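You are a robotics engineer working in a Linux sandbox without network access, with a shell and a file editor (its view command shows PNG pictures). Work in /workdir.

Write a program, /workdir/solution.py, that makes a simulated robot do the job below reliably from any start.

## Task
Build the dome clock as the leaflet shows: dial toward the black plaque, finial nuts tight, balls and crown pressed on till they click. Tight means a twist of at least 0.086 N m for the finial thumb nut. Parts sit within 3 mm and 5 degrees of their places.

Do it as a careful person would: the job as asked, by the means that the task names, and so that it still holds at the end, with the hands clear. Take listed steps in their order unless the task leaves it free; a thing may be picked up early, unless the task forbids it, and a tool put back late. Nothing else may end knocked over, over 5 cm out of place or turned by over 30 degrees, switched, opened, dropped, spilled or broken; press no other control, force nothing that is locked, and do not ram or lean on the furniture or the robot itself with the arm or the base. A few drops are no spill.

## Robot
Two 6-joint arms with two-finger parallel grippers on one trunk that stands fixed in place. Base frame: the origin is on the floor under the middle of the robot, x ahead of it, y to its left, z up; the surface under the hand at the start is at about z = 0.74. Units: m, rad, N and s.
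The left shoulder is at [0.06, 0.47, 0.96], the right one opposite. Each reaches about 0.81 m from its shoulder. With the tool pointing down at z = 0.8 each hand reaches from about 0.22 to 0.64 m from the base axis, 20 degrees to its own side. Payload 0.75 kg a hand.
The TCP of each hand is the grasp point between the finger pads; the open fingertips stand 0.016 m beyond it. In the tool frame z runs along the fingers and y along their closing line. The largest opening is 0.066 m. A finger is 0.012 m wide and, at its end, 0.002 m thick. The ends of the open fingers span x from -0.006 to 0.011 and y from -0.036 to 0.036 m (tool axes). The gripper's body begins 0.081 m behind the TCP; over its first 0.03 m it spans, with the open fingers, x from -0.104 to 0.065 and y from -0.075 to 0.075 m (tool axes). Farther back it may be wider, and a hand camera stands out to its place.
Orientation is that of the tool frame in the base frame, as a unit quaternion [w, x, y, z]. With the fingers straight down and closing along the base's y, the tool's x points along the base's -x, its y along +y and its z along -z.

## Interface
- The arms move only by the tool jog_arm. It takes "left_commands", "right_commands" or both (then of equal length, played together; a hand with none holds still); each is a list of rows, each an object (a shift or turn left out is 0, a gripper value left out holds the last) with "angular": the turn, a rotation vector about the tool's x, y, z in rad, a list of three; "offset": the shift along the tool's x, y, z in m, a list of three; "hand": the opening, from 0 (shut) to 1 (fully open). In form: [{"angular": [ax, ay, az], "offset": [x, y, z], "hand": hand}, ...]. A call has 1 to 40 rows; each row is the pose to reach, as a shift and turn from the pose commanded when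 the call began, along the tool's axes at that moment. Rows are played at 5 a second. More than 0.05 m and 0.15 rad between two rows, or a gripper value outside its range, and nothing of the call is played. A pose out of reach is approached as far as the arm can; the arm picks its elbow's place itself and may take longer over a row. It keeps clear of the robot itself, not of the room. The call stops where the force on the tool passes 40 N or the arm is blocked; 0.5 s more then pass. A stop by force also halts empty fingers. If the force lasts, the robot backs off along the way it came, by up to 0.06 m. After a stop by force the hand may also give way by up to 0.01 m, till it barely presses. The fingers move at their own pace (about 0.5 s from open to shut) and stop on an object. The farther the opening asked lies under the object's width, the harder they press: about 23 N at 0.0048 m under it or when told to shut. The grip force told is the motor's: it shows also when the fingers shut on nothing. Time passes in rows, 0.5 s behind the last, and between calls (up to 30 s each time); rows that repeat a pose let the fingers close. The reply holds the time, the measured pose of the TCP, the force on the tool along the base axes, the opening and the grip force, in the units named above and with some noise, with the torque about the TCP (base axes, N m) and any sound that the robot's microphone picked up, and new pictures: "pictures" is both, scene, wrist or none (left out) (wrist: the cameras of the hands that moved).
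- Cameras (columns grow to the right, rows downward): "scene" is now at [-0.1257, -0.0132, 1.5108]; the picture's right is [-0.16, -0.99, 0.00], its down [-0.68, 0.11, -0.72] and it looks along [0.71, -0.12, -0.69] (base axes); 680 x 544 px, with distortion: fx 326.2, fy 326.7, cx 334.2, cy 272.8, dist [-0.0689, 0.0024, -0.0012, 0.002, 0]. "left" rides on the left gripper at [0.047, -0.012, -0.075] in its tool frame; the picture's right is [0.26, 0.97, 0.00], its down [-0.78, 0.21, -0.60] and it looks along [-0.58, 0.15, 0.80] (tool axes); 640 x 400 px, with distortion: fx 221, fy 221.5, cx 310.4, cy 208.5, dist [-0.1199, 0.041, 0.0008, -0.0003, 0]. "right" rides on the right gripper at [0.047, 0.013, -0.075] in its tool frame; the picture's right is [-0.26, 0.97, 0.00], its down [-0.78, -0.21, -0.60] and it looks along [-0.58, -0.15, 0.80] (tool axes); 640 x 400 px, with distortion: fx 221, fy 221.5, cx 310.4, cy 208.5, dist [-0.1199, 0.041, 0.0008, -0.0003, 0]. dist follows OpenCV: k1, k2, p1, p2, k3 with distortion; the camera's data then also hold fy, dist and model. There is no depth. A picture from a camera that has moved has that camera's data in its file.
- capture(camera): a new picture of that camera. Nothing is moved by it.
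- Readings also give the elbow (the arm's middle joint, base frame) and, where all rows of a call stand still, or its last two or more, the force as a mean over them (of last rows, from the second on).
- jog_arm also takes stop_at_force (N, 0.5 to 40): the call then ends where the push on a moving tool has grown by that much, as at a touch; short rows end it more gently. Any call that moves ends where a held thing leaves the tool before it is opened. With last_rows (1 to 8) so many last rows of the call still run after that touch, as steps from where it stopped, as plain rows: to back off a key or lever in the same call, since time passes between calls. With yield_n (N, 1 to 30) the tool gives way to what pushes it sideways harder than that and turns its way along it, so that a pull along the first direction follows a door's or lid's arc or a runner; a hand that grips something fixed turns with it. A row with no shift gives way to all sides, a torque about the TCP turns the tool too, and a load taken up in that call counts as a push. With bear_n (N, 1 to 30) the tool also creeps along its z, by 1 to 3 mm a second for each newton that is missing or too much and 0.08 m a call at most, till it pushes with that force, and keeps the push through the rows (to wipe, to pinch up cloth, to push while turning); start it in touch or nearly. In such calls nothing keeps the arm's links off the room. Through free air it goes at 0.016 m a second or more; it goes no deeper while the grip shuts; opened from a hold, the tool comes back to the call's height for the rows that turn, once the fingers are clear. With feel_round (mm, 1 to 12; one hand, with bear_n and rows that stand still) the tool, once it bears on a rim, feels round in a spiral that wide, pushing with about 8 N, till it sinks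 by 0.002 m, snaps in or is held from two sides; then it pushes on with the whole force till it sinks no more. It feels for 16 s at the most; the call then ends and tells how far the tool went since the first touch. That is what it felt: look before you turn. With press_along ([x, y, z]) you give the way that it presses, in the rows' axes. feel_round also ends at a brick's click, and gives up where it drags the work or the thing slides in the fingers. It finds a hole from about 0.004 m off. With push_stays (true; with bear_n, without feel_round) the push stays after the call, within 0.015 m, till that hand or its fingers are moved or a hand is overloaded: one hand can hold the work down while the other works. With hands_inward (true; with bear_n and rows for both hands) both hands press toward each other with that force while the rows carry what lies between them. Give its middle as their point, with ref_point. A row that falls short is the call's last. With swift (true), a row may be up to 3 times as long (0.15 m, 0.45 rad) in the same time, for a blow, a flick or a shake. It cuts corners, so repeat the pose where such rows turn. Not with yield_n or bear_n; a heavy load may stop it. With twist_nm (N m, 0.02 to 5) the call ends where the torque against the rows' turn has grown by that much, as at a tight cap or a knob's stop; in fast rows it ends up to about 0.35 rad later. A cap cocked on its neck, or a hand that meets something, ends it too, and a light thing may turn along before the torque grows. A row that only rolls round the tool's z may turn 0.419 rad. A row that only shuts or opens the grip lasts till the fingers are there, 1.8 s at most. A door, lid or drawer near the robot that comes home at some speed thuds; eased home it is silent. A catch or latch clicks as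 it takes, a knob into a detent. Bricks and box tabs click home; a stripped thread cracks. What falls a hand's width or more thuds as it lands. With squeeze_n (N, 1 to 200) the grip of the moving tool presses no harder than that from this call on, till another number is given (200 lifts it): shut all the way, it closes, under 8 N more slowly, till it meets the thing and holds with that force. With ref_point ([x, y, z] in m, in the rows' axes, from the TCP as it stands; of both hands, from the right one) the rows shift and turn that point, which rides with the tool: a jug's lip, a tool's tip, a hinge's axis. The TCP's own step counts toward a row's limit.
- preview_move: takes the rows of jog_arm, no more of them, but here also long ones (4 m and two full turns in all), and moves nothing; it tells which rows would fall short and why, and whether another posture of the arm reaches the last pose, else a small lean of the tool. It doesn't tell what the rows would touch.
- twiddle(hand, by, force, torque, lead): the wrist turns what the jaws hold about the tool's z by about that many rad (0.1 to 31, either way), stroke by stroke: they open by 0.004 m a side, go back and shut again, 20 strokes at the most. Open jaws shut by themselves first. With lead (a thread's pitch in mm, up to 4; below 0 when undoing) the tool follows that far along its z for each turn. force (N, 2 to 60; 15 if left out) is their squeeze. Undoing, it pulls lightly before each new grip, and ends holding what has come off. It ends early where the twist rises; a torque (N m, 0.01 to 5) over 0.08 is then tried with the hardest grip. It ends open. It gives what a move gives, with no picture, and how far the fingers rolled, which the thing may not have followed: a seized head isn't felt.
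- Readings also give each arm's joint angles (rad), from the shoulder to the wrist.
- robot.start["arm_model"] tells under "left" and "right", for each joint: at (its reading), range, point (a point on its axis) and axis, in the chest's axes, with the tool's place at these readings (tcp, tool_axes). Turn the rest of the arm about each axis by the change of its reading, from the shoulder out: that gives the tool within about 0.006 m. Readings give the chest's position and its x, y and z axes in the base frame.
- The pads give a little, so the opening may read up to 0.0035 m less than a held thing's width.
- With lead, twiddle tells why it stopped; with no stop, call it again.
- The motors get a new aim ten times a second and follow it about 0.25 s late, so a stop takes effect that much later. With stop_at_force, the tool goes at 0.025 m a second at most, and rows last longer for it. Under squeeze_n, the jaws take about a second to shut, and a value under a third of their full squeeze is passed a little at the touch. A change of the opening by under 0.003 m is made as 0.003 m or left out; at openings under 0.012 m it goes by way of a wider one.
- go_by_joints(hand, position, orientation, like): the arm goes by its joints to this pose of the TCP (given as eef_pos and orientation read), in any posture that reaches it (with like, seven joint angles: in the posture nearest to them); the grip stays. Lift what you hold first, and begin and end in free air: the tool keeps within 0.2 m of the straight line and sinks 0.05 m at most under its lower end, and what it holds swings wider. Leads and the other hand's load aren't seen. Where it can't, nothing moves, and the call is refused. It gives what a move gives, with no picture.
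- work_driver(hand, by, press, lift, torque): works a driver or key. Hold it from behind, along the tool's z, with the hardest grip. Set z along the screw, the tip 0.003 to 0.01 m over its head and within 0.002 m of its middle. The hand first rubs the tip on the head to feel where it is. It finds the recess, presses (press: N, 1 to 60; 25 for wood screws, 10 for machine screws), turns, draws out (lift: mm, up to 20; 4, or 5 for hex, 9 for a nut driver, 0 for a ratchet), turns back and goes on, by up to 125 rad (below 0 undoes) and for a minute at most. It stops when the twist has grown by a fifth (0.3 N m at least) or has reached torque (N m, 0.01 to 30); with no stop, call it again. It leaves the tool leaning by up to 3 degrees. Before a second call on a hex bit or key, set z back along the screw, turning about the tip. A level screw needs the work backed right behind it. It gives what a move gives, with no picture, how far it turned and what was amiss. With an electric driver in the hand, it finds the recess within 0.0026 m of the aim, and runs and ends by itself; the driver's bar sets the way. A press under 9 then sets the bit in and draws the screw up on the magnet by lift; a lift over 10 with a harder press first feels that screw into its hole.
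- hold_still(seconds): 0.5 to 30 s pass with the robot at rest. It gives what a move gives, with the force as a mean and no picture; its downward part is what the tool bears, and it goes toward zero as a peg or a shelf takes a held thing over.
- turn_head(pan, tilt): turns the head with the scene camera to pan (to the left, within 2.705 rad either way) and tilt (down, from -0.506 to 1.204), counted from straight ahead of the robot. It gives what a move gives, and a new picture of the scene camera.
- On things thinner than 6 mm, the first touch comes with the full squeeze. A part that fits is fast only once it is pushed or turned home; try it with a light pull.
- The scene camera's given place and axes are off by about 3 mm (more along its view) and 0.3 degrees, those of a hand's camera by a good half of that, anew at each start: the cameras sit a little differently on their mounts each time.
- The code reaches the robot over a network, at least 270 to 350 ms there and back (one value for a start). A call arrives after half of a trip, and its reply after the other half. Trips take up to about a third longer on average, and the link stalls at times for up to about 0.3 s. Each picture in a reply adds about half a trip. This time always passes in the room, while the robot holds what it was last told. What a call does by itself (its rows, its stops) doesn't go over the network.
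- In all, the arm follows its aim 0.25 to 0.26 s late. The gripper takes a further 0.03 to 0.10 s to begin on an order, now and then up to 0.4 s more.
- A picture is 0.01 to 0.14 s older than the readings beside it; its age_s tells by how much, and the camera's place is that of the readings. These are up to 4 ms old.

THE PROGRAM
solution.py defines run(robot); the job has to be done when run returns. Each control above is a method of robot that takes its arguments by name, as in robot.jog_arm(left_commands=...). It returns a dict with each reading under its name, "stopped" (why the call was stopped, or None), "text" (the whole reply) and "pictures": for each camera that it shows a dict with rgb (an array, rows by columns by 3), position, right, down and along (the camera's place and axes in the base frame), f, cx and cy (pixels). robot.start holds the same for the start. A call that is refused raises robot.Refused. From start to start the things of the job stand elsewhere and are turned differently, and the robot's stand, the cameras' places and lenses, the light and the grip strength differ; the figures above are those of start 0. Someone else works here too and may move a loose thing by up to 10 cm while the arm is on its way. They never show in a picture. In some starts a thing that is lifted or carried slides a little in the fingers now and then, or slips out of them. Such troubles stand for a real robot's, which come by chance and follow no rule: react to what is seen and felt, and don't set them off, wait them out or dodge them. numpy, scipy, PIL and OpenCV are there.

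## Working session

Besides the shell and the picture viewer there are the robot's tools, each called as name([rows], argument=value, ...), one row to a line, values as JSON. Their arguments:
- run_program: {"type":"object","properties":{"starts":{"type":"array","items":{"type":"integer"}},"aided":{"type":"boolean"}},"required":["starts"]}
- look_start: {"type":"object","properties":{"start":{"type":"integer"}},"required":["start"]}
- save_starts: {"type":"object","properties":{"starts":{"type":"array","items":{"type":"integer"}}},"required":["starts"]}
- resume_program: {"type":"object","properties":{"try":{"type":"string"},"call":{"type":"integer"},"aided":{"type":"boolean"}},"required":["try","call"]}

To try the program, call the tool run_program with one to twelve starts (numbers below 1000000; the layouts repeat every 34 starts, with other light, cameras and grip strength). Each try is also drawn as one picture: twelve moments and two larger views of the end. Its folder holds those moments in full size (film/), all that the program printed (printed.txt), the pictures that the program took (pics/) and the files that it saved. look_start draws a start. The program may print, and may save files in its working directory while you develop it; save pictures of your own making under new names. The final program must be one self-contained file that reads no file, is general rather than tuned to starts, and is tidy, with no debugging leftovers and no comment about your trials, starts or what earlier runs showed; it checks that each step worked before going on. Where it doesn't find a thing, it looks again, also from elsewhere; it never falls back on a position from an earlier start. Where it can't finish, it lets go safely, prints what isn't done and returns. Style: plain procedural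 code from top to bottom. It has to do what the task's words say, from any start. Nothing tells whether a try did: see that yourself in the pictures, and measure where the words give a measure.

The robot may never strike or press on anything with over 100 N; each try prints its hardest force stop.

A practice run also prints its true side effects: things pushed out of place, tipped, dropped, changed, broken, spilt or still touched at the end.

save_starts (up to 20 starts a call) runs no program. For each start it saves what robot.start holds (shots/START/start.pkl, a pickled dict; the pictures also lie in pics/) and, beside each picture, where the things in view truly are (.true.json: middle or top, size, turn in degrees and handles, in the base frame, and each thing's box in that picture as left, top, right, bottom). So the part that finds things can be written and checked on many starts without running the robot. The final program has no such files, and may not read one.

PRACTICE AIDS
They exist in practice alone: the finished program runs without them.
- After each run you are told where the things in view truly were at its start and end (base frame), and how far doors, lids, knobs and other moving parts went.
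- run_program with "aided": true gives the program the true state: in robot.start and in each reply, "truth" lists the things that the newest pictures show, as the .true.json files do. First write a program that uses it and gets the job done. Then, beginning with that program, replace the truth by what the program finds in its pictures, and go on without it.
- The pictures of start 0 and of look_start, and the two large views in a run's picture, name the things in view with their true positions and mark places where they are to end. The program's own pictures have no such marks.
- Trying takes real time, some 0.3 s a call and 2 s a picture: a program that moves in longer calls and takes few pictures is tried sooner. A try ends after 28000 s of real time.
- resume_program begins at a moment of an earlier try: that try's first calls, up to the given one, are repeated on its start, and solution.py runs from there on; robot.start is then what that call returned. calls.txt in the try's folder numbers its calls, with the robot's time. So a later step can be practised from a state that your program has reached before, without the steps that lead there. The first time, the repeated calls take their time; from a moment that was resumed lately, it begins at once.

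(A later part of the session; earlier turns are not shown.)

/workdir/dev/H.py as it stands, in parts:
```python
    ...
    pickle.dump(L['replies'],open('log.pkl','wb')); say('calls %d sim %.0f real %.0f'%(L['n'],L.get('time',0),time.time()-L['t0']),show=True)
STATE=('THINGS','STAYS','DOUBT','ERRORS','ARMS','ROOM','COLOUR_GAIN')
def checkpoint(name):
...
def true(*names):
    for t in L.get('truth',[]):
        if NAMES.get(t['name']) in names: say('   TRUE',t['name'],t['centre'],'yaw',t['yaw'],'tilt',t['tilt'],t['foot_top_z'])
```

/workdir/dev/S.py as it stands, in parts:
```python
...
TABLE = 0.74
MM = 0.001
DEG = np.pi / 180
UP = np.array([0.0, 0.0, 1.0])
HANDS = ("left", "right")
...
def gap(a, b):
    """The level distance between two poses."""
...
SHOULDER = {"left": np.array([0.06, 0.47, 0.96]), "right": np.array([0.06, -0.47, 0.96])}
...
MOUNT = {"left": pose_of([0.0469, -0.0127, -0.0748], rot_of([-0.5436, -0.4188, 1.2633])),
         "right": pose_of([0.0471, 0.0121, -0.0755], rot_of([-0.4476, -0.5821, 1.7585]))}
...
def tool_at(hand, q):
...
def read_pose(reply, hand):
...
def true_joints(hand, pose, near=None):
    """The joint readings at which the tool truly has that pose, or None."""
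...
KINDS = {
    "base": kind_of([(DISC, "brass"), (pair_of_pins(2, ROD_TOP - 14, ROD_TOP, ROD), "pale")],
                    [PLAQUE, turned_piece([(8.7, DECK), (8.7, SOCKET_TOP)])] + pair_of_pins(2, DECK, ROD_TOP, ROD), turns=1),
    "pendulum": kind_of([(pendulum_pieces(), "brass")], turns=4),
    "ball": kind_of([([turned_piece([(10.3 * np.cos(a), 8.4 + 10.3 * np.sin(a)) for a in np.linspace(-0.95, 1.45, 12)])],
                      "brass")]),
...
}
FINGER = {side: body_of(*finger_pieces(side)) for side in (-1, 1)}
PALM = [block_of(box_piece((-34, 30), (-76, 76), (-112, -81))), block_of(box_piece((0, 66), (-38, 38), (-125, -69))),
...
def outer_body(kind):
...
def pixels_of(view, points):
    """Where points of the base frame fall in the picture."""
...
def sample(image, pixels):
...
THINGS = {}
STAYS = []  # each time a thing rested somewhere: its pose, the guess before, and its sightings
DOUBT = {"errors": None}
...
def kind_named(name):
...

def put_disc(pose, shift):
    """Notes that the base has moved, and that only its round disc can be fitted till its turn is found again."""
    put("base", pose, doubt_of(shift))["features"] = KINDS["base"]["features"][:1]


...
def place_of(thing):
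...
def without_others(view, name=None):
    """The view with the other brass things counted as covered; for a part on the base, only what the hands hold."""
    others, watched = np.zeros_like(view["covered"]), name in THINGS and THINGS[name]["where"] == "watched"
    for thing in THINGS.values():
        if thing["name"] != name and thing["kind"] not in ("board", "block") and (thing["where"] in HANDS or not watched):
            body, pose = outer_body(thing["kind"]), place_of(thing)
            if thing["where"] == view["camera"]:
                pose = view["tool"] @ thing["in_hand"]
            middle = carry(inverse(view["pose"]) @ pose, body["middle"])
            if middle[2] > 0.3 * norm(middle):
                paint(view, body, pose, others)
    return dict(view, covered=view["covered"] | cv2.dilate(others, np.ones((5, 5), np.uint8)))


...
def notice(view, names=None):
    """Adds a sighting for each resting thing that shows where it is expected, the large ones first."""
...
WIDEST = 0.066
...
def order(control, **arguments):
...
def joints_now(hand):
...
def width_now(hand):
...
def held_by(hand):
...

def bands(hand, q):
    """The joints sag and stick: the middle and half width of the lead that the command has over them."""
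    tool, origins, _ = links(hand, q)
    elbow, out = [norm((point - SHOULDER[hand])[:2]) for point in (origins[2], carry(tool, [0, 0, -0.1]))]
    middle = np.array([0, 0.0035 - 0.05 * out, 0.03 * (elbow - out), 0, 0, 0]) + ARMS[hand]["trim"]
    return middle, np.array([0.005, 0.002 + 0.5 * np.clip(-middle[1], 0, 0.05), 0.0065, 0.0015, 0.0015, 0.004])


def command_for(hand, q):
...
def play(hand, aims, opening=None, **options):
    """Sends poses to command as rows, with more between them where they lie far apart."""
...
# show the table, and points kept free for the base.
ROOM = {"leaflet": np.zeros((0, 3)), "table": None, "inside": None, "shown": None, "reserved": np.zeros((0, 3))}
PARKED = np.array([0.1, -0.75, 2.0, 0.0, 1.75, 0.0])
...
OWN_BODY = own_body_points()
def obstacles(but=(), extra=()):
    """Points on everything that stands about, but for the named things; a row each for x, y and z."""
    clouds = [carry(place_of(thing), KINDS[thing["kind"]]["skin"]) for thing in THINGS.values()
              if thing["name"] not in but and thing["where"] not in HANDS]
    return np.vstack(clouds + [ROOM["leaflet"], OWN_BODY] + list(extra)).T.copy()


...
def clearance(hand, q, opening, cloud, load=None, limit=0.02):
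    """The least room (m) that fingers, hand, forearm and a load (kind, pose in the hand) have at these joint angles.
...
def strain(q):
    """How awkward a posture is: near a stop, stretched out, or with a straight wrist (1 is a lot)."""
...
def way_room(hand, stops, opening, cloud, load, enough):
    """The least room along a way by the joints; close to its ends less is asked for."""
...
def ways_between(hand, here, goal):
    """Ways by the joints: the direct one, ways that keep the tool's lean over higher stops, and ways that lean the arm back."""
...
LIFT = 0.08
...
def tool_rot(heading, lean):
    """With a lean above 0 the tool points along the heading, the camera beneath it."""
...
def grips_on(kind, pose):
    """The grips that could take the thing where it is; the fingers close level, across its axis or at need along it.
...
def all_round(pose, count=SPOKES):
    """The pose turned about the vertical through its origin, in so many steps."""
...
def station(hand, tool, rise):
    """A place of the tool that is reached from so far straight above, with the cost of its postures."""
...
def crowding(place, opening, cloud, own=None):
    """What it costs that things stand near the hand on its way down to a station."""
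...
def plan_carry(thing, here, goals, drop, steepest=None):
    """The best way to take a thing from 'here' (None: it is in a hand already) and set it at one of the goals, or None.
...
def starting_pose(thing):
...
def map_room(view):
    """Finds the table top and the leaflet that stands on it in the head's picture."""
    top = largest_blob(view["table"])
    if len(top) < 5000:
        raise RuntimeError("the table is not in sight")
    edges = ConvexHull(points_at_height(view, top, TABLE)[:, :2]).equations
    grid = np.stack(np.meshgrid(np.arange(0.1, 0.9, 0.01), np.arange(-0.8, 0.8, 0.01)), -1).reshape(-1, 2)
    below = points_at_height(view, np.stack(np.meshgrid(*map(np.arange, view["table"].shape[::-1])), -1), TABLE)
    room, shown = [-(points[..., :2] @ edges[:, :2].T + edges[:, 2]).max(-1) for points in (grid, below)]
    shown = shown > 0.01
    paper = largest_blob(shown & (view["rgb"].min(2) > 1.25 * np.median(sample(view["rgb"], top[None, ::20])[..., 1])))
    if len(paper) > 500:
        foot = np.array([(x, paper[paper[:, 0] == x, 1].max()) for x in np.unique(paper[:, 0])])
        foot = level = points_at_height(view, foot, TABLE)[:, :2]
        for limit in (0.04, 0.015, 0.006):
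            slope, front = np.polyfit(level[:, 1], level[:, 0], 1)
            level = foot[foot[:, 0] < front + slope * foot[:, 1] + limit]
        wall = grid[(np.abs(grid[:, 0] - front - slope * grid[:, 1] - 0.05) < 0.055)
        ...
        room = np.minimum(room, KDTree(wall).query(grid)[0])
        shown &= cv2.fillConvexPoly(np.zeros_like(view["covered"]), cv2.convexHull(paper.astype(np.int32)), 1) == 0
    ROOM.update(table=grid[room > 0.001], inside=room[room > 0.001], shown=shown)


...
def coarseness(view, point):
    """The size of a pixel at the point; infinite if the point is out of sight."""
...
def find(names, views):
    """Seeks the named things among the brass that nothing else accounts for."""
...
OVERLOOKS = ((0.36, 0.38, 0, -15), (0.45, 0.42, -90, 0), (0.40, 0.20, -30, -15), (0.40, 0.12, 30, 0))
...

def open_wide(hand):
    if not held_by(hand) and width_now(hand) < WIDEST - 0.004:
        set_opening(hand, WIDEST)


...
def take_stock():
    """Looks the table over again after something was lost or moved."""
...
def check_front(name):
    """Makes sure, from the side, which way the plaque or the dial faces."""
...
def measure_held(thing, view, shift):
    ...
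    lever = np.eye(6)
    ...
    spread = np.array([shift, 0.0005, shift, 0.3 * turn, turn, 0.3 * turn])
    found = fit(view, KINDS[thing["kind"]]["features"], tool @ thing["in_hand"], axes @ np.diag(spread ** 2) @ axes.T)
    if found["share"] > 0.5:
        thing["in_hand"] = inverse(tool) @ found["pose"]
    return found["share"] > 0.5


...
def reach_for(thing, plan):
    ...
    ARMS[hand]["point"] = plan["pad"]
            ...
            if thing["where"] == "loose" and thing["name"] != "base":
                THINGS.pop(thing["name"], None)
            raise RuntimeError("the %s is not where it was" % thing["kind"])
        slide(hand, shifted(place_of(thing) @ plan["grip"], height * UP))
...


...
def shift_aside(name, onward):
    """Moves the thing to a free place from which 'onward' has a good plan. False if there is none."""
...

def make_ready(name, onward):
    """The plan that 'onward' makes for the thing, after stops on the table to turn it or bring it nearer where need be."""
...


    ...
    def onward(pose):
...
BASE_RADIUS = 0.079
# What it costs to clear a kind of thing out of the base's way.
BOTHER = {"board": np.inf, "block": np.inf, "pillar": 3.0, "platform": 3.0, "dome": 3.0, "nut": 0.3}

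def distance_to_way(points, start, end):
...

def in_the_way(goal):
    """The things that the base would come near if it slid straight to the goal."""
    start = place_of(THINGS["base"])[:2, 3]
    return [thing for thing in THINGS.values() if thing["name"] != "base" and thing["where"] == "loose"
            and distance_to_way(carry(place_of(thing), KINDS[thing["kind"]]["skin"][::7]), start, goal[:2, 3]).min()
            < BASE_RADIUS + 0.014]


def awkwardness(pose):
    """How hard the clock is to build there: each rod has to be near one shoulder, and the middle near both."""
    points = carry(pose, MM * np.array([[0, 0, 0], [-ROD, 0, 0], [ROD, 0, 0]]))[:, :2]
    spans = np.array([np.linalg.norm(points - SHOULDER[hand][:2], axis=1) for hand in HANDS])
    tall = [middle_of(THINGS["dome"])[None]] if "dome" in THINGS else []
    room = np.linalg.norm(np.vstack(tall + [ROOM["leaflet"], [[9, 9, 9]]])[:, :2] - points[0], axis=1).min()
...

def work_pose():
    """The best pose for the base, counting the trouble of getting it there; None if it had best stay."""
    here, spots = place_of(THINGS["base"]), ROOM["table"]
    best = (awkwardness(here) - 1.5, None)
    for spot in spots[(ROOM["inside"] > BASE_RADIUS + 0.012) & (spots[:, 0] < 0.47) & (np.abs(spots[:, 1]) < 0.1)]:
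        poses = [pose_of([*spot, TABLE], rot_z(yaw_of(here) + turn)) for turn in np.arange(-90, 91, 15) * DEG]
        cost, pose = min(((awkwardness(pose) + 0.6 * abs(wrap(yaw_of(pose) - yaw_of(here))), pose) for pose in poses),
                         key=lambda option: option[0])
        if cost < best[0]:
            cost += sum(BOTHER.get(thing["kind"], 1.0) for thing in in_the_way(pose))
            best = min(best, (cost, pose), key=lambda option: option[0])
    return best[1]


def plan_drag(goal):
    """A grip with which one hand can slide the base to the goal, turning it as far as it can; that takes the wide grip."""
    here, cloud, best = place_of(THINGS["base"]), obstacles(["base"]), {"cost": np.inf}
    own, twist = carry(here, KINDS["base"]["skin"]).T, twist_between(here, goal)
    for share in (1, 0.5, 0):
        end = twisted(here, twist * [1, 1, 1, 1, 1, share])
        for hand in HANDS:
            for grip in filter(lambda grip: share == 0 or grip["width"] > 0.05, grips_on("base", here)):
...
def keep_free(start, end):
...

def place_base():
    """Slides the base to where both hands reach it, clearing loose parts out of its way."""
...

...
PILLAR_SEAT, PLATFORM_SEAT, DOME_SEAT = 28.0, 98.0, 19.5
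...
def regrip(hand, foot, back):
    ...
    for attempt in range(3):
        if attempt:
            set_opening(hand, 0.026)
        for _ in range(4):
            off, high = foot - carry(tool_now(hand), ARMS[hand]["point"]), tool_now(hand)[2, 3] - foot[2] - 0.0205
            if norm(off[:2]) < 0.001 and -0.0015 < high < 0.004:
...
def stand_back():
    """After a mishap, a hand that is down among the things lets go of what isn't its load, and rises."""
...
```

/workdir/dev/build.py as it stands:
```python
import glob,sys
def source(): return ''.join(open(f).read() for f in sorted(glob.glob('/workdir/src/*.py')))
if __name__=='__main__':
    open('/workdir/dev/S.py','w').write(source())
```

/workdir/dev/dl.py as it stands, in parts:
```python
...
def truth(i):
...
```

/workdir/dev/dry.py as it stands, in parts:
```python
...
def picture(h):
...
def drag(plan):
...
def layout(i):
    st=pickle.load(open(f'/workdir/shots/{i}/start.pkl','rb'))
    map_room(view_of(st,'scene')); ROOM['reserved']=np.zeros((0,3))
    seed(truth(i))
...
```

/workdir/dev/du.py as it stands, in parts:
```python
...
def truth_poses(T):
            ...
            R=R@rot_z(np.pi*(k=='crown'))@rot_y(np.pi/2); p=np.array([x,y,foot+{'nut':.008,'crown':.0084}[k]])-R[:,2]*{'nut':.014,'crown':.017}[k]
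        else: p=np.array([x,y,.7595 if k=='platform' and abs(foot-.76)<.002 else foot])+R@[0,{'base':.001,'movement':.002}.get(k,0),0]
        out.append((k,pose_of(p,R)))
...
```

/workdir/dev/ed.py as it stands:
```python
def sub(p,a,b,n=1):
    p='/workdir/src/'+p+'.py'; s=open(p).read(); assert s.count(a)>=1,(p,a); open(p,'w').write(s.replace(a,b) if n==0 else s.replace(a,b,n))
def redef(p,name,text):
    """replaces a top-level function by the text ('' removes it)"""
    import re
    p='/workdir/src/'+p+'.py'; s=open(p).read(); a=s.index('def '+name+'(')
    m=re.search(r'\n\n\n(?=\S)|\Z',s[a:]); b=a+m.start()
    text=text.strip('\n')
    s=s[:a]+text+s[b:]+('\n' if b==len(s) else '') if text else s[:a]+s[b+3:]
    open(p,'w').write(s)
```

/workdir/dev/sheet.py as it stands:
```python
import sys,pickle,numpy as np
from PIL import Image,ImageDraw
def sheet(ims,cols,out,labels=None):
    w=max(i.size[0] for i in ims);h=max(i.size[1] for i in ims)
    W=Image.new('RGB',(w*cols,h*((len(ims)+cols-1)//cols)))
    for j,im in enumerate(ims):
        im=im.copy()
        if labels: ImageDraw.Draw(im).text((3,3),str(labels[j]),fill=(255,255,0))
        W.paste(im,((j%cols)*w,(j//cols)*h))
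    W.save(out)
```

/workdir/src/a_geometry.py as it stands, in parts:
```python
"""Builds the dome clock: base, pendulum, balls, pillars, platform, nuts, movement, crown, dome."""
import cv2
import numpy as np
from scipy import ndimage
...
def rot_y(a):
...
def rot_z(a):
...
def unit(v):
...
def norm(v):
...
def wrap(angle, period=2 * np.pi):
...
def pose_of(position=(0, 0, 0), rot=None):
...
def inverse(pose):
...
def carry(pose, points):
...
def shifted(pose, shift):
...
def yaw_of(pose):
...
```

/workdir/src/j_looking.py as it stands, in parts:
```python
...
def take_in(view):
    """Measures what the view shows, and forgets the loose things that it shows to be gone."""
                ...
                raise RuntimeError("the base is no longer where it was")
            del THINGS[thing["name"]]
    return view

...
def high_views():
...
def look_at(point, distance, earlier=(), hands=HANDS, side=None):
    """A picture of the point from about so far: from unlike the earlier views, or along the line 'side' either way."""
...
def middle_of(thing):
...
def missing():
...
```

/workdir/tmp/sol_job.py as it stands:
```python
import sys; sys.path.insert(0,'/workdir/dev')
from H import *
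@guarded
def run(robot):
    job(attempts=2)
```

View /workdir/tmp/v.png

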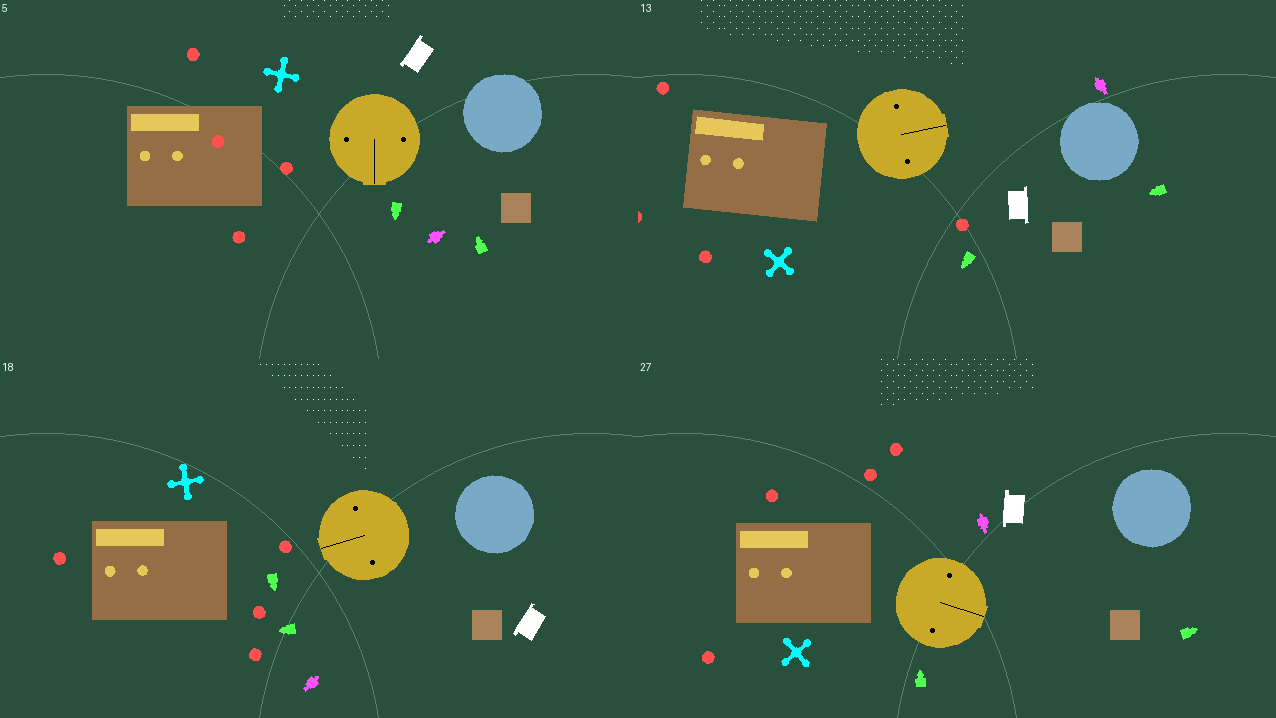

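```bash
cd /workdir; cp tmp/sol_job.py solution.py; cat > tmp/e1.py <<'E'
import sys; sys.path.insert(0,'/workdir/dev')
from ed import *
redef('f_motion','swing','''
def swing(hand, q):
    """Goes by the joints to these angles; where that is refused, along the same way in rows."""
    arm, here = ARMS[hand], joints_now(hand)
    arm.update(trim=np.zeros(6), way=np.sign(q - here))
    aim = tool_at(hand, command_for(hand, q))
    x, y, z, w = Rotation.from_matrix(aim[:3, :3]).as_quat().tolist()
    try:
        reply = order("go_by_joints", hand=hand, position=aim[:3, 3].tolist(), orientation=[w, x, y, z],
                      like=np.insert(q, 2, 0.0).tolist())
    except NOW["robot"].Refused:
        stops = np.linspace(here, q, int(np.abs(q - here).max() / 0.09) + 2)[1:]
        return play(hand, [tool_at(hand, command_for(hand, stop)) for stop in stops] + [aim])
    arm["aim"] = read_pose(reply, hand) if reply["stopped"] else aim
    return not reply["stopped"]
''')
sub('f_motion','''            del THINGS[thing["name"]]
            raise''','''            lose(thing)
            raise''')
redef('g_planning','travel','''
def best_way(hand, goal):
    thing, cloud, best = held_by(hand), obstacles(), (-np.inf, None)
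    for stops in ways_between(hand, joints_now(hand), goal):
        room = way_room(hand, stops, width_now(hand), cloud, thing and (thing["kind"], thing["in_hand"]), best[0])
        best = max(best, (room, stops), key=lambda way: way[0])
        if room >= 0:
            break
    if best[0] < -0.015:
        raise RuntimeError("the %s arm has no clear way" % hand)
    return best[1]


def travel(hand, goal):
    """Takes the arm to these joint angles by a way that keeps clear of things; the other arm gets out of the way."""
    other = HANDS[1 - HANDS.index(hand)]
    if goal is not PARKED and np.abs(joints_now(other) - PARKED).max() > 0.15:
        travel(other, PARKED)
    for _ in range(3):
        for q in best_way(hand, goal)[1:]:
            if np.abs(q - joints_now(hand)).max() > 0.02 and not swing(hand, q):
                raise RuntimeError("the %s arm was stopped on its way" % hand)
            if np.abs(q - joints_now(hand)).max() > 0.4:
                break
        else:
            return
    raise RuntimeError("the %s arm doesn't take the posture asked for" % hand)
''')
sub('g_planning','''"reserved": np.zeros((0, 3))}''','''"reserved": np.zeros((0, 3)),
        "coming": np.zeros((0, 3))}''')
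sub('g_planning','''    return np.vstack(clouds + [ROOM["leaflet"], OWN_BODY] + list(extra)).T.copy()''','''    clouds += [carry(pose, KINDS[kind_named(name)]["skin"]) for name, pose in LOST.items() if name not in THINGS]
    return np.vstack(clouds + [ROOM["leaflet"], ROOM["coming"], OWN_BODY] + list(extra)).T.copy()''')
sub('e_world','''STAYS = []''','''LOST = {}  # where the things that are missing were last
STAYS = []''')
sub('e_world','''def put_disc(''','''def lose(thing):
    """Notes that a thing is no longer where it was; what has left a hand is taken to lie below it."""
    if thing["name"] in THINGS:
        pose = place_of(thing)
        LOST[thing["name"]] = pose if thing["where"] == "loose" else pose_of([*pose[:2, 3], TABLE])
        del THINGS[thing["name"]]


def put_disc(''')
sub('j_looking','''            del THINGS[thing["name"]]
    return view''','''            lose(thing)
    return view''')
sub('k_handling','''                THINGS.pop(thing["name"], None)
            raise RuntimeError("the %s is not where''','''                lose(thing)
            raise RuntimeError("the %s is not where''')
sub('k_handling','''            del THINGS[thing["name"]]
        raise RuntimeError("the fingers didn't''','''            lose(thing)
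        raise RuntimeError("the fingers didn't''')
sub('k_handling','''        THINGS.pop(thing["name"], None)
        raise RuntimeError("the %s didn't stay''','''        lose(thing)
        raise RuntimeError("the %s didn't stay''')
sub('k_handling','''    found = fit(view, KINDS[thing["kind"]]["features"], tool @ thing["in_hand"], axes @ np.diag(spread ** 2) @ axes.T)
    if found["share"] > 0.5:
        thing["in_hand"] = inverse(tool) @ found["pose"]
    return found["share"] > 0.5''','''    features = KINDS[thing["kind"]]["features"]
    for edges, least in ((features, 0.55), ([(body, "any") for body, _ in features], 0.65)):
        found = fit(view, edges, tool @ thing["in_hand"], axes @ np.diag(spread ** 2) @ axes.T)
        if found["share"] > least:
            thing["in_hand"] = inverse(tool) @ found["pose"]
            return True
    return False''')
sub('i_finding','''        shown &= cv2.fillConvexPoly(np.zeros_like(view["covered"]), cv2.convexHull(paper.astype(np.int32)), 1) == 0
    ROOM.update(table=grid[room > 0.001], inside=room[room > 0.001], shown=shown)''','''        sheet = cv2.fillConvexPoly(np.zeros_like(view["covered"]), cv2.convexHull(paper.astype(np.int32)), 1)
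        shown &= sheet == 0
        room[sample(sheet, pixels_of(view, np.c_[grid, np.full(len(grid), TABLE)])[None])[0] > 0] = 0
    free = (room > 0.001) & (np.min([np.linalg.norm(grid - SHOULDER[hand][:2], axis=1) for hand in HANDS], axis=0) < 0.78)
    ROOM.update(table=grid[free], inside=room[free], shown=shown)''')
redef('j_looking','search','''
def confirm(names, views):
    """Seeks the named parts in the views, and adds views from close by till those bear the finds out."""
    for rounds_left in (3, 2, 1, 0):
        find(names, views)
        vague = [name for name in names
                 if name in THINGS and min(coarseness(view, middle_of(THINGS[name])) for view in views) > 0.001]
        count = len(views)
        for name in vague:
            if not rounds_left:
                del THINGS[name]
            elif min(coarseness(view, middle_of(THINGS[name])) for view in views) > 0.001:
                views += close_views([middle_of(THINGS[name])], 0.09, 1)
        if len(views) == count:
            return


def close_views(points, distance, count):
    """So many views of each of the points as the hands can get."""
    views = []
    for point in points:
        own = []
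        while len(own) < count and viewpoint(point, distance, own):
            own.append(look_at(point, distance, own))
            notice(own[-1])
        views += own
    return views


def search(views):
    """Finds the missing parts: in these views, else round where they were last, else anywhere on the table."""
    views = list(views)
    for stage in range(4):
        places = [LOST[name][:3, 3] for names in missing() for name in names if name in LOST]
        if stage == 1:
            views += close_views(places, 0.17, 3)
        elif stage == 2:
            views += [take_in(view) for view in high_views()]
        elif stage == 3:
            views += close_views([[x, y, TABLE] for x in (0.28, 0.55) for y in (-0.45, -0.15, 0.15, 0.45)], 0.2, 1)
        for names in missing():
            find(names, views)
        for names in missing(sought := None) if False else []:
            pass
''')
E
python tmp/e1.py; grep -n "def look_at" -A22 src/j_looking.py | head -5
```

```text
50:def look_at(point, distance, earlier=(), hands=HANDS, side=None):
51-    """A picture of the point from about so far: from unlike the earlier views, or along the line 'side' either way."""
52-    options, cloud = [], obstacles()
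53-    sights = [unit(point - view["pose"][:3, 3]) for view in earlier]
54-    for hand in hands:
```

```bash
cd /workdir; cat > tmp/e2.py <<'E'
import sys; sys.path.insert(0,'/workdir/dev')
from ed import *
redef('j_looking','confirm','''
def vague(name, views, limit):
    return name in THINGS and min(coarseness(view, middle_of(THINGS[name])) for view in views) > limit


def confirm(names, views):
    """Adds views from close by till they bear out where the named parts were found; what stays vague is dropped."""
    for _ in range(3):
        count = len(views)
        for name in names:
            if vague(name, views, 0.001):
                views += close_views([middle_of(THINGS[name])], 0.09, 1)
        if len(views) == count:
            break
        find(names, views)
    for name in names:
        if vague(name, views, 0.0015):
            del THINGS[name]
''')
redef('j_looking','close_views','''
def close_views(points, distance, count):
    """So many views of each of the points, as far as the hands can get them."""
    views = []
    for point in points:
        first = len(views)
        for _ in range(count):
            place = viewpoint(np.array(point), distance, views[first:])
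            if place:
                views.append(take_in(look_from(*place)))
    return views
''')
redef('j_looking','search','''
def search(views):
    """Finds the missing parts: in these views, else round where they were last, else anywhere on the table."""
    for stage in range(4):
        if stage == 1:
            views += close_views([LOST[name][:3, 3] for names in missing() for name in names if name in LOST], 0.17, 3)
        if stage == 2:
            views += [take_in(view) for view in high_views()]
        if stage == 3:
            views += close_views([[x, y, TABLE] for x in (0.28, 0.55) for y in (-0.45, -0.15, 0.15, 0.45)], 0.2, 1)
        sought = missing()
        for names in sought:
            find(names, views)
        for names in sought:
            confirm(names, views)
        if not missing():
            return
''')
redef('j_looking','look_at','''
def viewpoint(point, distance, earlier=(), hands=HANDS, side=None):
    """A hand and its joint angles for a picture of the point from about so far, or None.

    The picture is to be unlike the earlier views, and to look along the line 'side' either way if that is given.
    """
    options, cloud = [], obstacles()
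    sights = [unit(point - view["pose"][:3, 3]) for view in earlier]
    for hand in hands:
        here, busy = joints_now(hand), bool(held_by(hand))
        for lean, heading, more in product((-30, -10, 10, 30, 45), range(0, 360, 20), (0, 0.05, 0.12)):
            rot = tool_rot(heading * DEG, lean * DEG)
            tool = pose_of(point - (distance + more) * rot[:, 2], rot)
            q, sight = true_joints(hand, tool), unit(point - carry(tool, MOUNT[hand][:3, 3]))
            if strain(q) < 2:
                cost = strain(q) + 15 * more + 0.1 * norm(q - here) + 0.2 * abs(lean - 5) * DEG + 3 * busy
                cost += sum(2 * np.exp(-(norm(sight - other) / 0.6) ** 2) for other in sights)
                options.append((cost + (0 if side is None else 4 * (1 - abs(sight @ side))), hand, q))
    for _, hand, q in sorted(options, key=lambda option: option[0]):
        if clearance(hand, q, WIDEST, cloud, load_of(hand), 0.03) > 0.02:
            return hand, q
    return None


def look_from(hand, q):
    open_wide(hand)
    travel(hand, q)
    return picture(hand)


def look_at(point, distance, earlier=(), hands=HANDS, side=None):
    place = viewpoint(point, distance, earlier, hands, side)
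    if not place:
        raise RuntimeError("no hand can get a look there")
    return look_from(*place)
''')
sub('a_geometry','import cv2\n','from itertools import product\n\nimport cv2\n')
sub('f_motion','''def bands(''','''def load_of(hand):
    thing = held_by(hand)
    return thing and (thing["kind"], thing["in_hand"])


def bands(''')
sub('g_planning','''    thing, cloud, best = held_by(hand), obstacles(), (-np.inf, None)''','''    cloud, best = obstacles(), (-np.inf, None)''')
sub('g_planning','''thing and (thing["kind"], thing["in_hand"]), best[0])''','''load_of(hand), best[0])''')
sub('j_looking','''        open_wide(hand)
        for x, y, heading, lean in OVERLOOKS:
            travel(hand, true_joints(hand, pose_of([x, side * y, TABLE + 0.29], tool_rot(side * heading * DEG, lean * DEG))))
            views.append(picture(hand))''','''        for x, y, heading, lean in () if held_by(hand) else OVERLOOKS:
            tool = pose_of([x, side * y, TABLE + 0.29], tool_rot(side * heading * DEG, lean * DEG))
            views.append(look_from(hand, true_joints(hand, tool)))''')
sub('m_run','''            if attempt:
                stand_back()
                if step is not survey:
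                    take_stock()''','''            if attempt:
                stand_back()
            if step is not survey and (attempt or missing()):
                take_stock()''')
# blockers
redef('k_handling','make_ready','''
def has_grip(thing):
    """True if a hand can take the thing where it is."""
    here, cloud = place_of(thing), obstacles([thing["name"]])
    own = carry(here, KINDS[thing["kind"]]["skin"]).T
    places = [(station(hand, here @ grip["grip"], LIFT), grip) for hand in HANDS for grip in grips_on(thing["kind"], here)]
    return any(place["cost"] < 3 and crowding(place, grip["opening"], cloud, own) < 2
               for place, grip in sorted(places, key=lambda pair: pair[0]["cost"]))


def put_away(thing):
    """Moves a thing to a free place from which it can be taken again."""
    return shift_aside(thing["name"], lambda pose: plan_carry(thing, pose, all_round(pose, 4), LIFT))


def clear_round(thing):
    """Moves away the loose part that keeps the hands from the thing. False if there is none."""
    here, kept = place_of(thing), ROOM["reserved"]
    others = [other for other in THINGS.values() if other is not thing and other["where"] == "loose"
              and other["kind"] not in ("base", "board", "block") and gap(place_of(other), here) < 0.3]
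    for other in sorted(others, key=lambda other: gap(place_of(other), here) - outer_body(other["kind"])["middle"][2]):
        other["ignored"] = True
        helps = has_grip(thing)
        other["ignored"] = False
        if helps:
            lines = [np.linspace(here[:3, 3], SHOULDER[hand], 30)[:15] * [1, 1, 0] + (TABLE + 0.1) * UP for hand in HANDS]
            ROOM["reserved"] = np.vstack([kept] + lines)
            try:
                if put_away(other):
                    return True
            finally:
                ROOM["reserved"] = kept
    return False


def make_ready(name, onward):
    """The plan that 'onward' makes for the thing, after stops on the table to turn it or bring it nearer where need be."""
    for stops in range(5):
        if name not in THINGS:
            raise RuntimeError("the %s is not to be found" % kind_named(name))
        thing = THINGS[name]
        plan = onward(starting_pose(thing))
        if plan and plan["cost"] < 6 + 3 * stops:
            return plan
        if not (thing["where"] == "loose" and not has_grip(thing) and clear_round(thing)) and not shift_aside(name, onward):
            break
    if not plan:
        raise RuntimeError("no hand can bring the %s to its place" % kind_named(name))
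    return plan
''')
sub('g_planning','''if thing["name"] not in but and thing["where"] not in HANDS]''','''if thing["name"] not in but and thing["where"] not in HANDS and not thing.get("ignored")]''')
redef('l_steps','place_base','''
def make_room():
    """Moves away the small parts that the hands couldn't take any more once the clock stands beside them."""
    base = place_of(THINGS["base"])
    keep_free(base, base)
    ROOM["coming"] = np.vstack([carry(shifted(base, PLATFORM_SEAT * MM * UP), KINDS[kind]["skin"])
                                for kind in ("platform", "movement")])
    ROOM["reserved"] = np.vstack([ROOM["reserved"], ROOM["coming"]])
    try:
        for name in ("nut 1", "nut 2", "movement", "crown"):
            if name in THINGS and gap(place_of(THINGS[name]), base) < 0.2 and not has_grip(THINGS[name]):
                ROOM["coming"], coming = np.zeros((0, 3)), ROOM["coming"]
                put_away(THINGS[name])
                ROOM["coming"] = coming
    finally:
        ROOM["coming"] = np.zeros((0, 3))


def place_base():
    """Slides the base to where both hands reach it, clearing loose parts out of its way."""
    for _ in range(4):
        goal = work_pose()
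        if goal is None:
            break
        keep_free(place_of(THINGS["base"]), goal)
        for thing in in_the_way(goal):
            if not (put_away(thing) or clear_round(thing) and put_away(thing)):
                raise RuntimeError("the %s can't be moved out of the base's way" % thing["kind"])
        drag(plan_drag(goal))
    make_room()
    check_front("base")
''')
E
python tmp/e2.py; sed -i "s/STATE=('THINGS',/STATE=('LOST','THINGS',/" dev/H.py; sed -i "s/ROOM\['reserved'\]=np.zeros((0,3))/ROOM['reserved']=np.zeros((0,3)); LOST.clear()/" dev/dry.py
(python dev/dry.py -v 5 13 4 > tmp/dry1.txt 2>&1 &) ; python dev/dry.py -v 18 27 | cut -c1-1200; sleep 5; cut -c1-1200 tmp/dry1.txt
```

```text
18 ok sim 1368 cpu [5, 0, 4, 0, 1, 0, 3, 0, 0, 0, 0] downs 3 drags 1 maxc 3.3 [ 0.32 -0.01] -87
   take nut 1 r lean15 c0.3;   down [ 0.31 -0.17] tilt90; take base r lean15 c0.2;   drag [ 0.47 -0.08] -162 -> [ 0.32 -0.01] -87; take crown r lean30 c2.7;   down [ 0.41 -0.16] tilt90; take pendulum l lean15 c0.3; take ball 3 l lean30 c0.8; take ball 4 l lean15 c1.4; take ball 2 r lean30 c1.0; take ball 1 l lean30 c1.3; take pillar 2 l lean15 c0.1; take pillar 1 l lean15 c0.5; take platform l lean0 c0.8; take nut 2 l lean15 c0.8;   down [0.44 0.08] tilt90; take nut 2 l lean40 c2.9; take nut 2 l lean0 c0.4; take nut 1 r lean40 c3.3; take nut 1 r lean0 c0.3; take movement r lean15 c0.3; take crown r lean50 c1.9; take dome r lean30 c0.5
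27 FAIL the nuts: no hand can bring the nut to its place sim 619 cpu [13, 0, 4, 0, 1, 0] downs 0 drags 1 maxc 1.7 [ 0.32 -0.01] -63
   take base l lean15 c0.1;   drag [0.35 0.03] -18 -> [ 0.32 -0.01] -63; take pendulum l lean15 c0.3; take ball 4 l lean30 c1.0; take ball 2 l lean40 c1.7; take ball 1 l lean30 c1.1; take ball 3 l lean15 c1.4; take pillar 2 l lean15 c0.1; take pillar 1 l lean15 c0.5; take platform l lean15 c0.7
5 ok sim 1459 cpu [2, 0, 3, 0, 0, 0, 3, 1, 0, 0, 0] downs 5 drags 1 maxc 3.3 [ 0.38 -0.01] -75
   take nut 1 r lean0 c0.1;   down [ 0.31 -0.15] tilt90; take base r lean15 c0.3;   drag [ 0.53 -0.1 ] -90 -> [ 0.38 -0.01] -75; take pendulum l lean40 c1.5; take ball 2 l lean30 c1.0; take ball 1 l lean15 c1.3; take ball 3 l lean0 c3.3; take ball 4 l lean30 c1.9; take pillar 2 l lean15 c0.2; take pillar 1 l lean30 c0.7; take platform l lean15 c1.0; take nut 1 r lean15 c0.5;   down [ 0.45 -0.17] tilt90; take nut 1 r lean50 c2.5; take nut 1 r lean0 c0.6; take nut 2 r lean0 c0.1;   down [ 0.45 -0.17] tilt90; take nut 2 r lean50 c2.5; take nut 2 l lean0 c0.6; take dome r lean15 c0.3;   down [ 0.56 -0.38] tilt0; take movement r lean40 c1.2;   down [ 0.46 -0.19] tilt0; take movement r lean15 c0.5; take crown r lean50 c1.7; take dome r lean40 c0.7
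13 ok sim 1494 cpu [4, 0, 4, 0, 1, 0, 5, 0, 2, 0, 0] downs 6 drags 1 maxc 3.1 [0.33 0.01] 71
   take ball 4 l lean15 c0.3;   down [0.29 0.17] tilt0; take nut 2 r lean0 c0.2;   down [ 0.26 -0.15] tilt90; take base l lean15 c0.3;   drag [0.54 0.09] 11 -> [0.33 0.01] 71; take pendulum l lean15 c0.2; take ball 4 l lean30 c0.8; take ball 2 l lean15 c1.1; take ball 3 l lean30 c1.0; take ball 1 l lean15 c1.6; take pillar 2 l lean15 c0.1; take pillar 1 l lean15 c0.3; take platform l lean0 c0.8; take nut 2 r lean15 c0.4;   down [ 0.26 -0.13] tilt90; take nut 2 r lean40 c3.1; take nut 2 r lean0 c0.4; take nut 1 r lean30 c0.6;   down [ 0.49 -0.44] tilt90; take nut 1 r lean50 c2.5; take nut 1 l lean0 c0.4; take movement r lean0 c0.7; take dome r lean15 c0.2;   down [ 0.5  -0.44] tilt0; take crown r lean15 c0.7;   down [ 0.47 -0.22] tilt90; take crown r lean50 c1.7; take dome r lean40 c0.6
4 FAIL the balls: no hand can bring the ball to its place sim 372 cpu [3, 0] downs 1 drags 1 maxc 1.1 [ 0.31 -0.01] 116
   take nut 2 r lean15 c0.2;   down [ 0.42 -0.24] tilt90; take base r lean15 c0.1;   drag [ 0.39 -0.09] 161 -> [ 0.31 -0.01] 116; take pendulum r lean30 c0.7; take ball 4 l lean30 c1.1; take ball 3 l lean15 c1.1
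```

```bash
cd /workdir; cat > tmp/a3.py <<'E'
import sys; sys.path.insert(0,'/workdir/dev')
sys.argv=sys.argv[:1]
from dry import *
def report(name):
    th=THINGS[name]; here=place_of(th); cloud=obstacles([name]); own=carry(here,KINDS[th['kind']]['skin']).T
    print(name,np.round(here[:3,3],4))
    for h in HANDS:
        for g in grips_on(th['kind'],here):
            p=station(h,here@g['grip'],LIFT)
            if p['path']:
                t=p['tool']; print(h,'z',np.round(t[:3,2],2),'x',np.round(t[:3,0],2),'w',round(g['width']*1e3),'c%.1f'%p['cost'],np.round([1e3*clearance(h,q,g['opening'],cloud) for q in p['path']],0),np.round(1e3*clearance(h,p['path'][0],g['opening'],OWN_BODY.T)), np.round(1e3*clearance(h,p['path'][0],g['opening'],own)))
layout(27); report('nut 1')
layout(4); print([(t['name'],t['centre'],t['tilt'],t['foot_top_z']) for t in truth(4) if 'ball' in t['name']])
E
python tmp/a3.py
```

```text
nut 1 [0.2  0.06 0.75]
left z [-0.64 -0.02 -0.77] x [-0.77 -0.03  0.64] w 15 c0.4 [-21. -21. -21.  -4.   9.] 8.0 5.0
left z [ 0.64  0.02 -0.77] x [0.77 0.03 0.64] w 15 c0.4 [-27. -31. -43. -27.  -9.] -27.0 5.0
left z [ 0.02 -0.64 -0.77] x [ 0.03 -0.77  0.64] w 28 c0.6 [-11. -12. -10.   5.   5.] -11.0 5.0
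left z [-0.5  -0.02 -0.87] x [-0.87 -0.03  0.5 ] w 15 c0.2 [-26. -26. -17.   3.  20.] 20.0 6.0
left z [ 0.5   0.02 -0.87] x [0.87 0.03 0.5 ] w 15 c0.2 [-38. -40. -28. -12.   8.] -38.0 6.0
left z [ 0.02 -0.5  -0.87] x [ 0.03 -0.87  0.5 ] w 28 c0.9 [-13. -13.  -4.   6.   6.] -13.0 5.0
left z [-0.02  0.5  -0.87] x [-0.03  0.87  0.5 ] w 28 c0.3 [-14. -14.  -2.  11.  15.] -14.0 5.0
left z [-0.26 -0.01 -0.97] x [-0.97 -0.03  0.26] w 15 c0.1 [-26. -23.  -4.  20.  20.] 12.0 6.0
left z [ 0.26  0.01 -0.97] x [0.97 0.03 0.26] w 15 c0.1 [-28. -22.  -3.  15.  20.] -28.0 6.0
left z [ 0.01 -0.26 -0.97] x [ 0.03 -0.97  0.26] w 28 c0.1 [-14.  -5.   6.  10.  20.] -14.0 5.0
left z [-0.01  0.26 -0.97] x [-0.03  0.97  0.26] w 28 c0.1 [-14.  -3.  10.  10.  20.] -14.0 5.0
left z [-0. -0. -1.] x [-1.   -0.03  0.  ] w 15 c0.0 [-16.  -8.  13.  20.  20.] -10.0 6.0
left z [-0. -0. -1.] x [1.   0.03 0.  ] w 15 c0.0 [-8.  4. 20. 20. 20.] -8.0 5.0
left z [-0. -0. -1.] x [ 0.03 -1.   -0.  ] w 28 c0.1 [-8.  3.  9. 12. 20.] -8.0 5.0
left z [-0. -0. -1.] x [-0.03  1.   -0.  ] w 28 c0.0 [-8.  3.  9. 11. 20.] -8.0 5.0
left z [ 0.26  0.01 -0.97] x [-0.97 -0.03 -0.26] w 15 c0.1 [-30. -18.  -4.  15.  20.] -30.0 6.0
left z [-0.26 -0.01 -0.97] x [ 0.97  0.03 -0.26] w 15 c0.1 [-8. -4.  1.  8. 20.] 10.0 5.0
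left z [-0.01  0.26 -0.97] x [ 0.03 -0.97 -0.26] w 28 c0.1 [-12.  -3.  10.  11.  20.] -12.0 5.0
left z [ 0.01 -0.26 -0.97] x [-0.03  0.97 -0.26] w 28 c0.0 [-14.  -2.   9.   9.  20.] -14.0 5.0
left z [ 0.5   0.02 -0.87] x [-0.87 -0.03 -0.5 ] w 15 c0.2 [-18. -28. -15.  -3.  16.] -18.0 5.0
left z [-0.5  -0.02 -0.87] x [ 0.87  0.03 -0.5 ] w 15 c0.2 [-19. -19. -19.  -9.  12.] 20.0 5.0
left z [-0.02  0.5  -0.87] x [ 0.03 -0.87 -0.5 ] w 28 c0.4 [-14. -14.   4.  11.  19.] -14.0 5.0
left z [ 0.02 -0.5  -0.87] x [-0.03  0.87 -0.5 ] w 28 c0.8 [-13. -13.   4.   8.  15.] -13.0 5.0
left z [ 0.64  0.02 -0.77] x [-0.77 -0.03 -0.64] w 15 c0.4 [-18. -15. -29. -13.   5.] -18.0 5.0
left z [-0.64 -0.02 -0.77] x [ 0.77  0.03 -0.64] w 15 c0.4 [-19. -19. -19. -16.   2.] 20.0 5.0
left z [-0.02  0.64 -0.77] x [ 0.03 -0.77 -0.64] w 28 c0.6 [-12. -13.  -6.   9.  13.] -12.0 5.0
left z [ 0.02 -0.64 -0.77] x [-0.03  0.77 -0.64] w 28 c0.6 [-14. -12.  -8.   8.  13.] -14.0 5.0
left z [ 0.77  0.03 -0.64] x [-0.64 -0.02 -0.77] w 15 c0.6 [-30. -22. -19. -21.  -4.] -30.0 5.0
left z [-0.77 -0.03 -0.64] x [ 0.64  0.02 -0.77] w 15 c0.6 [-22. -19. -19. -19.  -5.] 13.0 5.0
left z [ 0.03 -0.77 -0.64] x [-0.02  0.64 -0.77] w 28 c0.5 [-13. -11. -11.   4.   8.] -13.0 5.0
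right z [ 0.64  0.02 -0.77] x [0.77 0.03 0.64] w 15 c0.5 [-27. -31. -43. -27.  -9.] -27.0 5.0
right z [-0.02  0.64 -0.77] x [-0.03  0.77  0.64] w 28 c0.8 [-13. -13. -11.   7.  15.] -13.0 5.0
right z [ 0.5   0.02 -0.87] x [0.87 0.03 0.5 ] w 15 c0.4 [-38. -40. -28. -12.   8.] -38.0 6.0
right z [-0.02  0.5  -0.87] x [-0.03  0.87  0.5 ] w 28 c0.3 [-14. -14.  -2.  11.  15.] -14.0 5.0
right z [-0.26 -0.01 -0.97] x [-0.97 -0.03  0.26] w 15 c0.4 [-26. -23.  -4.  20.  20.] 12.0 6.0
right z [ 0.26  0.01 -0.97] x [0.97 0.03 0.26] w 15 c0.2 [-28. -22.  -3.  15.  20.] -28.0 6.0
right z [-0.01  0.26 -0.97] x [-0.03  0.97  0.26] w 28 c0.2 [-14.  -3.  10.  10.  20.] -14.0 5.0
right z [-0. -0. -1.] x [-1.   -0.03  0.  ] w 15 c0.2 [-16.  -8.  12.  20.  20.] -10.0 6.0
right z [-0. -0. -1.] x [1.   0.03 0.  ] w 15 c0.3 [-7.  4. 20. 20. 20.] -7.0 5.0
right z [-0. -0. -1.] x [ 0.03 -1.   -0.  ] w 28 c0.3 [-8.  3.  9. 12. 20.] -8.0 5.0
right z [-0. -0. -1.] x [-0.03  1.   -0.  ] w 28 c0.3 [-8.  3.  9. 11. 20.] -8.0 5.0
right z [ 0.26  0.01 -0.97] x [-0.97 -0.03 -0.26] w 15 c0.2 [-30. -18.  -4.  15.  20.] -30.0 6.0
right z [-0.26 -0.01 -0.97] x [ 0.97  0.03 -0.26] w 15 c0.4 [-8. -4.  1.  8. 20.] 10.0 5.0
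right z [-0.01  0.26 -0.97] x [ 0.03 -0.97 -0.26] w 28 c0.1 [-12.  -3.  10.  11.  20.] -12.0 5.0
right z [ 0.5   0.02 -0.87] x [-0.87 -0.03 -0.5 ] w 15 c0.4 [-18. -28. -15.  -3.  16.] -18.0 5.0
right z [-0.02  0.5  -0.87] x [ 0.03 -0.87 -0.5 ] w 28 c0.2 [-14. -14.   4.  11.  19.] -14.0 5.0
right z [ 0.64  0.02 -0.77] x [-0.77 -0.03 -0.64] w 15 c0.5 [-18. -15. -29. -13.   5.] -18.0 5.0
right z [-0.02  0.64 -0.77] x [ 0.03 -0.77 -0.64] w 28 c0.8 [-12. -13.  -6.   9.  13.] -12.0 5.0
right z [ 0.77  0.03 -0.64] x [-0.64 -0.02 -0.77] w 15 c0.7 [-30. -22. -19. -21.  -4.] -30.0 5.0
right z [-0.03  0.77 -0.64] x [ 0.02 -0.64 -0.77] w 28 c0.6 [-14. -10. -13.   3.  11.] -14.0 5.0
[('pendulum ball', [0.314, 0.285, 0.749], 0, [0.74, 0.759]), ('pendulum ball', [0.567, 0.042, 0.75], 124, [0.734, 0.765]), ('pendulum ball', [0.326, 0.155, 0.749], 0, [0.74, 0.759]), ('pendulum ball', [0.277, 0.087, 0.749], 0, [0.74, 0.759])]
```

```bash
cd /workdir; cat > tmp/e3.py <<'E'
import sys; sys.path.insert(0,'/workdir/dev')
from ed import *
redef('l_steps','in_the_way','''
def in_the_way(goal):
    """The things that the base would come near if it slid straight to the goal, or would hem in against the robot."""
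    start, found = place_of(THINGS["base"])[:2, 3], []
    for thing in THINGS.values():
        if thing["name"] != "base" and thing["where"] == "loose":
            pose = place_of(thing)
            room = distance_to_way(carry(pose, KINDS[thing["kind"]]["skin"][::7]), start, goal[:2, 3]).min() - BASE_RADIUS
            if room < 0.014 * (norm(start - goal[:2, 3]) > 0) or (
                    thing["kind"] not in FIXTURES and pose[0, 3] < 0.24 and gap(pose, goal) < 0.19):
                found.append(thing)
    return found
''')
redef('l_steps','work_pose','''
def work_pose():
    """The best pose for the base, counting the trouble of getting it there; None if it had best stay."""
    here, spots, bother = place_of(THINGS["base"]), ROOM["table"], {}

    def trouble(pose):
        things = in_the_way(pose)
        for thing in (thing for thing in things if thing["name"] not in bother):
            movable = thing["kind"] not in FIXTURES
            bother[thing["name"]] = BOTHER.get(thing["kind"], 1.0) + 12 * (not has_grip(thing)) if movable else np.inf
        return sum(bother[thing["name"]] for thing in things)

    best = (awkwardness(here) + min(trouble(here), 30) - 1.5, None)
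    for spot in spots[(ROOM["inside"] > BASE_RADIUS + 0.012) & (spots[:, 0] < 0.47) & (np.abs(spots[:, 1]) < 0.1)]:
        poses = [pose_of([*spot, TABLE], rot_z(yaw_of(here) + turn)) for turn in np.arange(-90, 91, 15) * DEG]
        cost, pose = min(((awkwardness(pose) + 0.6 * abs(wrap(yaw_of(pose) - yaw_of(here))), pose) for pose in poses),
                         key=lambda option: option[0])
        if cost < best[0]:
            best = min(best, (cost + trouble(pose), pose), key=lambda option: option[0])
    return best[1]
''')
sub('l_steps','''BOTHER = {"board": np.inf, "block": np.inf, "pillar": 3.0,''','''BOTHER = {"pillar": 3.0,''')
sub('c_parts','''FINGER = {''','''FIXTURES = ("board", "block")
FINGER = {''')
sub('e_world','''thing["kind"] not in ("board", "block")''','''thing["kind"] not in FIXTURES''')
sub('k_handling','''not in ("base", "board", "block")''','''not in ("base", *FIXTURES)''')
E
python tmp/e3.py; python - <<'E'
import re
p='/workdir/dev/du.py'; s=open(p).read()
s=s.replace("        else: p=np.array([x,y,.7595","        elif k=='ball' and t['tilt']>20:\n            R=R@rot_y(t['tilt']*DEG); p=np.array([x,y,.7503])-R[:,2]*.0084\n        else: p=np.array([x,y,.7595")
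open(p,'w').write(s)
E
(python dev/dry.py -v 4 25 > tmp/dry1.txt 2>&1 &) ; python dev/dry.py -v 27 18 | cut -c1-1200; sleep 5; cut -c1-1200 tmp/dry1.txt
```

```text
27 ok sim 1413 cpu [5, 0, 4, 0, 1, 0, 3, 0, 1, 0, 0] downs 3 drags 2 maxc 2.6 [ 0.32 -0.01] -78
   take base r lean15 c0.2;   drag [0.35 0.03] -18 -> [ 0.38 -0.01] -78; take nut 1 r lean15 c0.5;   down [ 0.33 -0.19] tilt90; take base r lean15 c0.2;   drag [ 0.38 -0.01] -78 -> [ 0.32 -0.01] -78; take pendulum l lean15 c0.3; take ball 4 l lean30 c0.9; take ball 2 l lean40 c1.6; take ball 1 l lean15 c1.2; take ball 3 l lean30 c1.2; take pillar 2 l lean15 c0.1; take pillar 1 l lean15 c0.5; take platform l lean15 c0.7; take nut 1 r lean0 c0.1;   down [ 0.39 -0.19] tilt90; take nut 1 r lean50 c2.6; take nut 1 l lean0 c0.4; take nut 2 r lean50 c2.6; take nut 2 r lean0 c0.4; take movement r lean0 c0.9; take crown r lean15 c0.5;   down [ 0.42 -0.18] tilt90; take crown r lean50 c1.9; take dome r lean30 c0.5
18 ok sim 1406 cpu [5, 0, 5, 0, 1, 0, 2, 0, 1, 0, 0] downs 4 drags 1 maxc 3.3 [0.31 0.  ] -102
   take nut 1 r lean15 c0.3;   down [ 0.31 -0.17] tilt90; take crown r lean30 c0.5;   down [ 0.38 -0.22] tilt90; take base r lean15 c0.2;   drag [ 0.47 -0.08] -162 -> [0.31 0.  ] -102; take pendulum l lean15 c0.3; take ball 3 l lean30 c0.8; take ball 4 l lean15 c1.1; take ball 2 l lean30 c1.0; take ball 1 l lean0 c1.4; take pillar 2 l lean15 c0.1; take pillar 1 l lean15 c0.4; take platform l lean0 c0.7; take nut 2 l lean15 c0.7;   down [0.44 0.08] tilt90; take nut 2 l lean40 c2.9; take nut 2 l lean0 c0.4; take nut 1 r lean40 c3.3; take nut 1 r lean0 c0.3; take movement r lean0 c0.4; take crown r lean0 c0.1;   down [ 0.39 -0.15] tilt90; take crown r lean50 c1.7; take dome r lean30 c0.6
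4 FAIL the balls: no hand can bring the ball to its place sim 372 cpu [3, 0] downs 1 drags 1 maxc 1.1 [ 0.31 -0.01] 116
   take nut 2 r lean15 c0.2;   down [ 0.42 -0.24] tilt90; take base r lean15 c0.1;   drag [ 0.39 -0.09] 161 -> [ 0.31 -0.01] 116; take pendulum r lean30 c0.7; take ball 4 l lean30 c1.1; take ball 3 l lean15 c1.1
25 FAIL the nuts: no hand can bring the nut to its place sim 1120 cpu [4, 0, 6, 0, 1, 0] downs 8 drags 1 maxc 2.4 [ 0.3  -0.03] 147
   take ball 1 l lean15 c0.2;   down [0.3  0.13] tilt0; take nut 1 l lean0 c0.1;   down [0.38 0.14] tilt90; take base r lean15 c0.4;   drag [ 0.49 -0.06] -153 -> [ 0.3  -0.03] 147; take pendulum l lean15 c0.3; take ball 4 l lean30 c0.9; take ball 1 r lean30 c1.4; take ball 3 l lean30 c1.2; take ball 2 l lean15 c0.5;   down [0.28 0.14] tilt71; take ball 2 l lean40 c2.2; take pillar 2 l lean15 c0.2; take pillar 1 l lean15 c0.5; take platform l lean15 c0.8; take nut 1 l lean50 c2.4; take nut 1 r lean0 c0.4; take dome r lean15 c0.1;   down [ 0.51 -0.44] tilt0; take dome r lean15 c0.1;   down [ 0.51 -0.44] tilt0; take dome r lean15 c0.1;   down [ 0.51 -0.44] tilt0; take dome r lean15 c0.1;   down [ 0.51 -0.44] tilt0; take dome r lean15 c0.1;   down [ 0.51 -0.44] tilt0
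```

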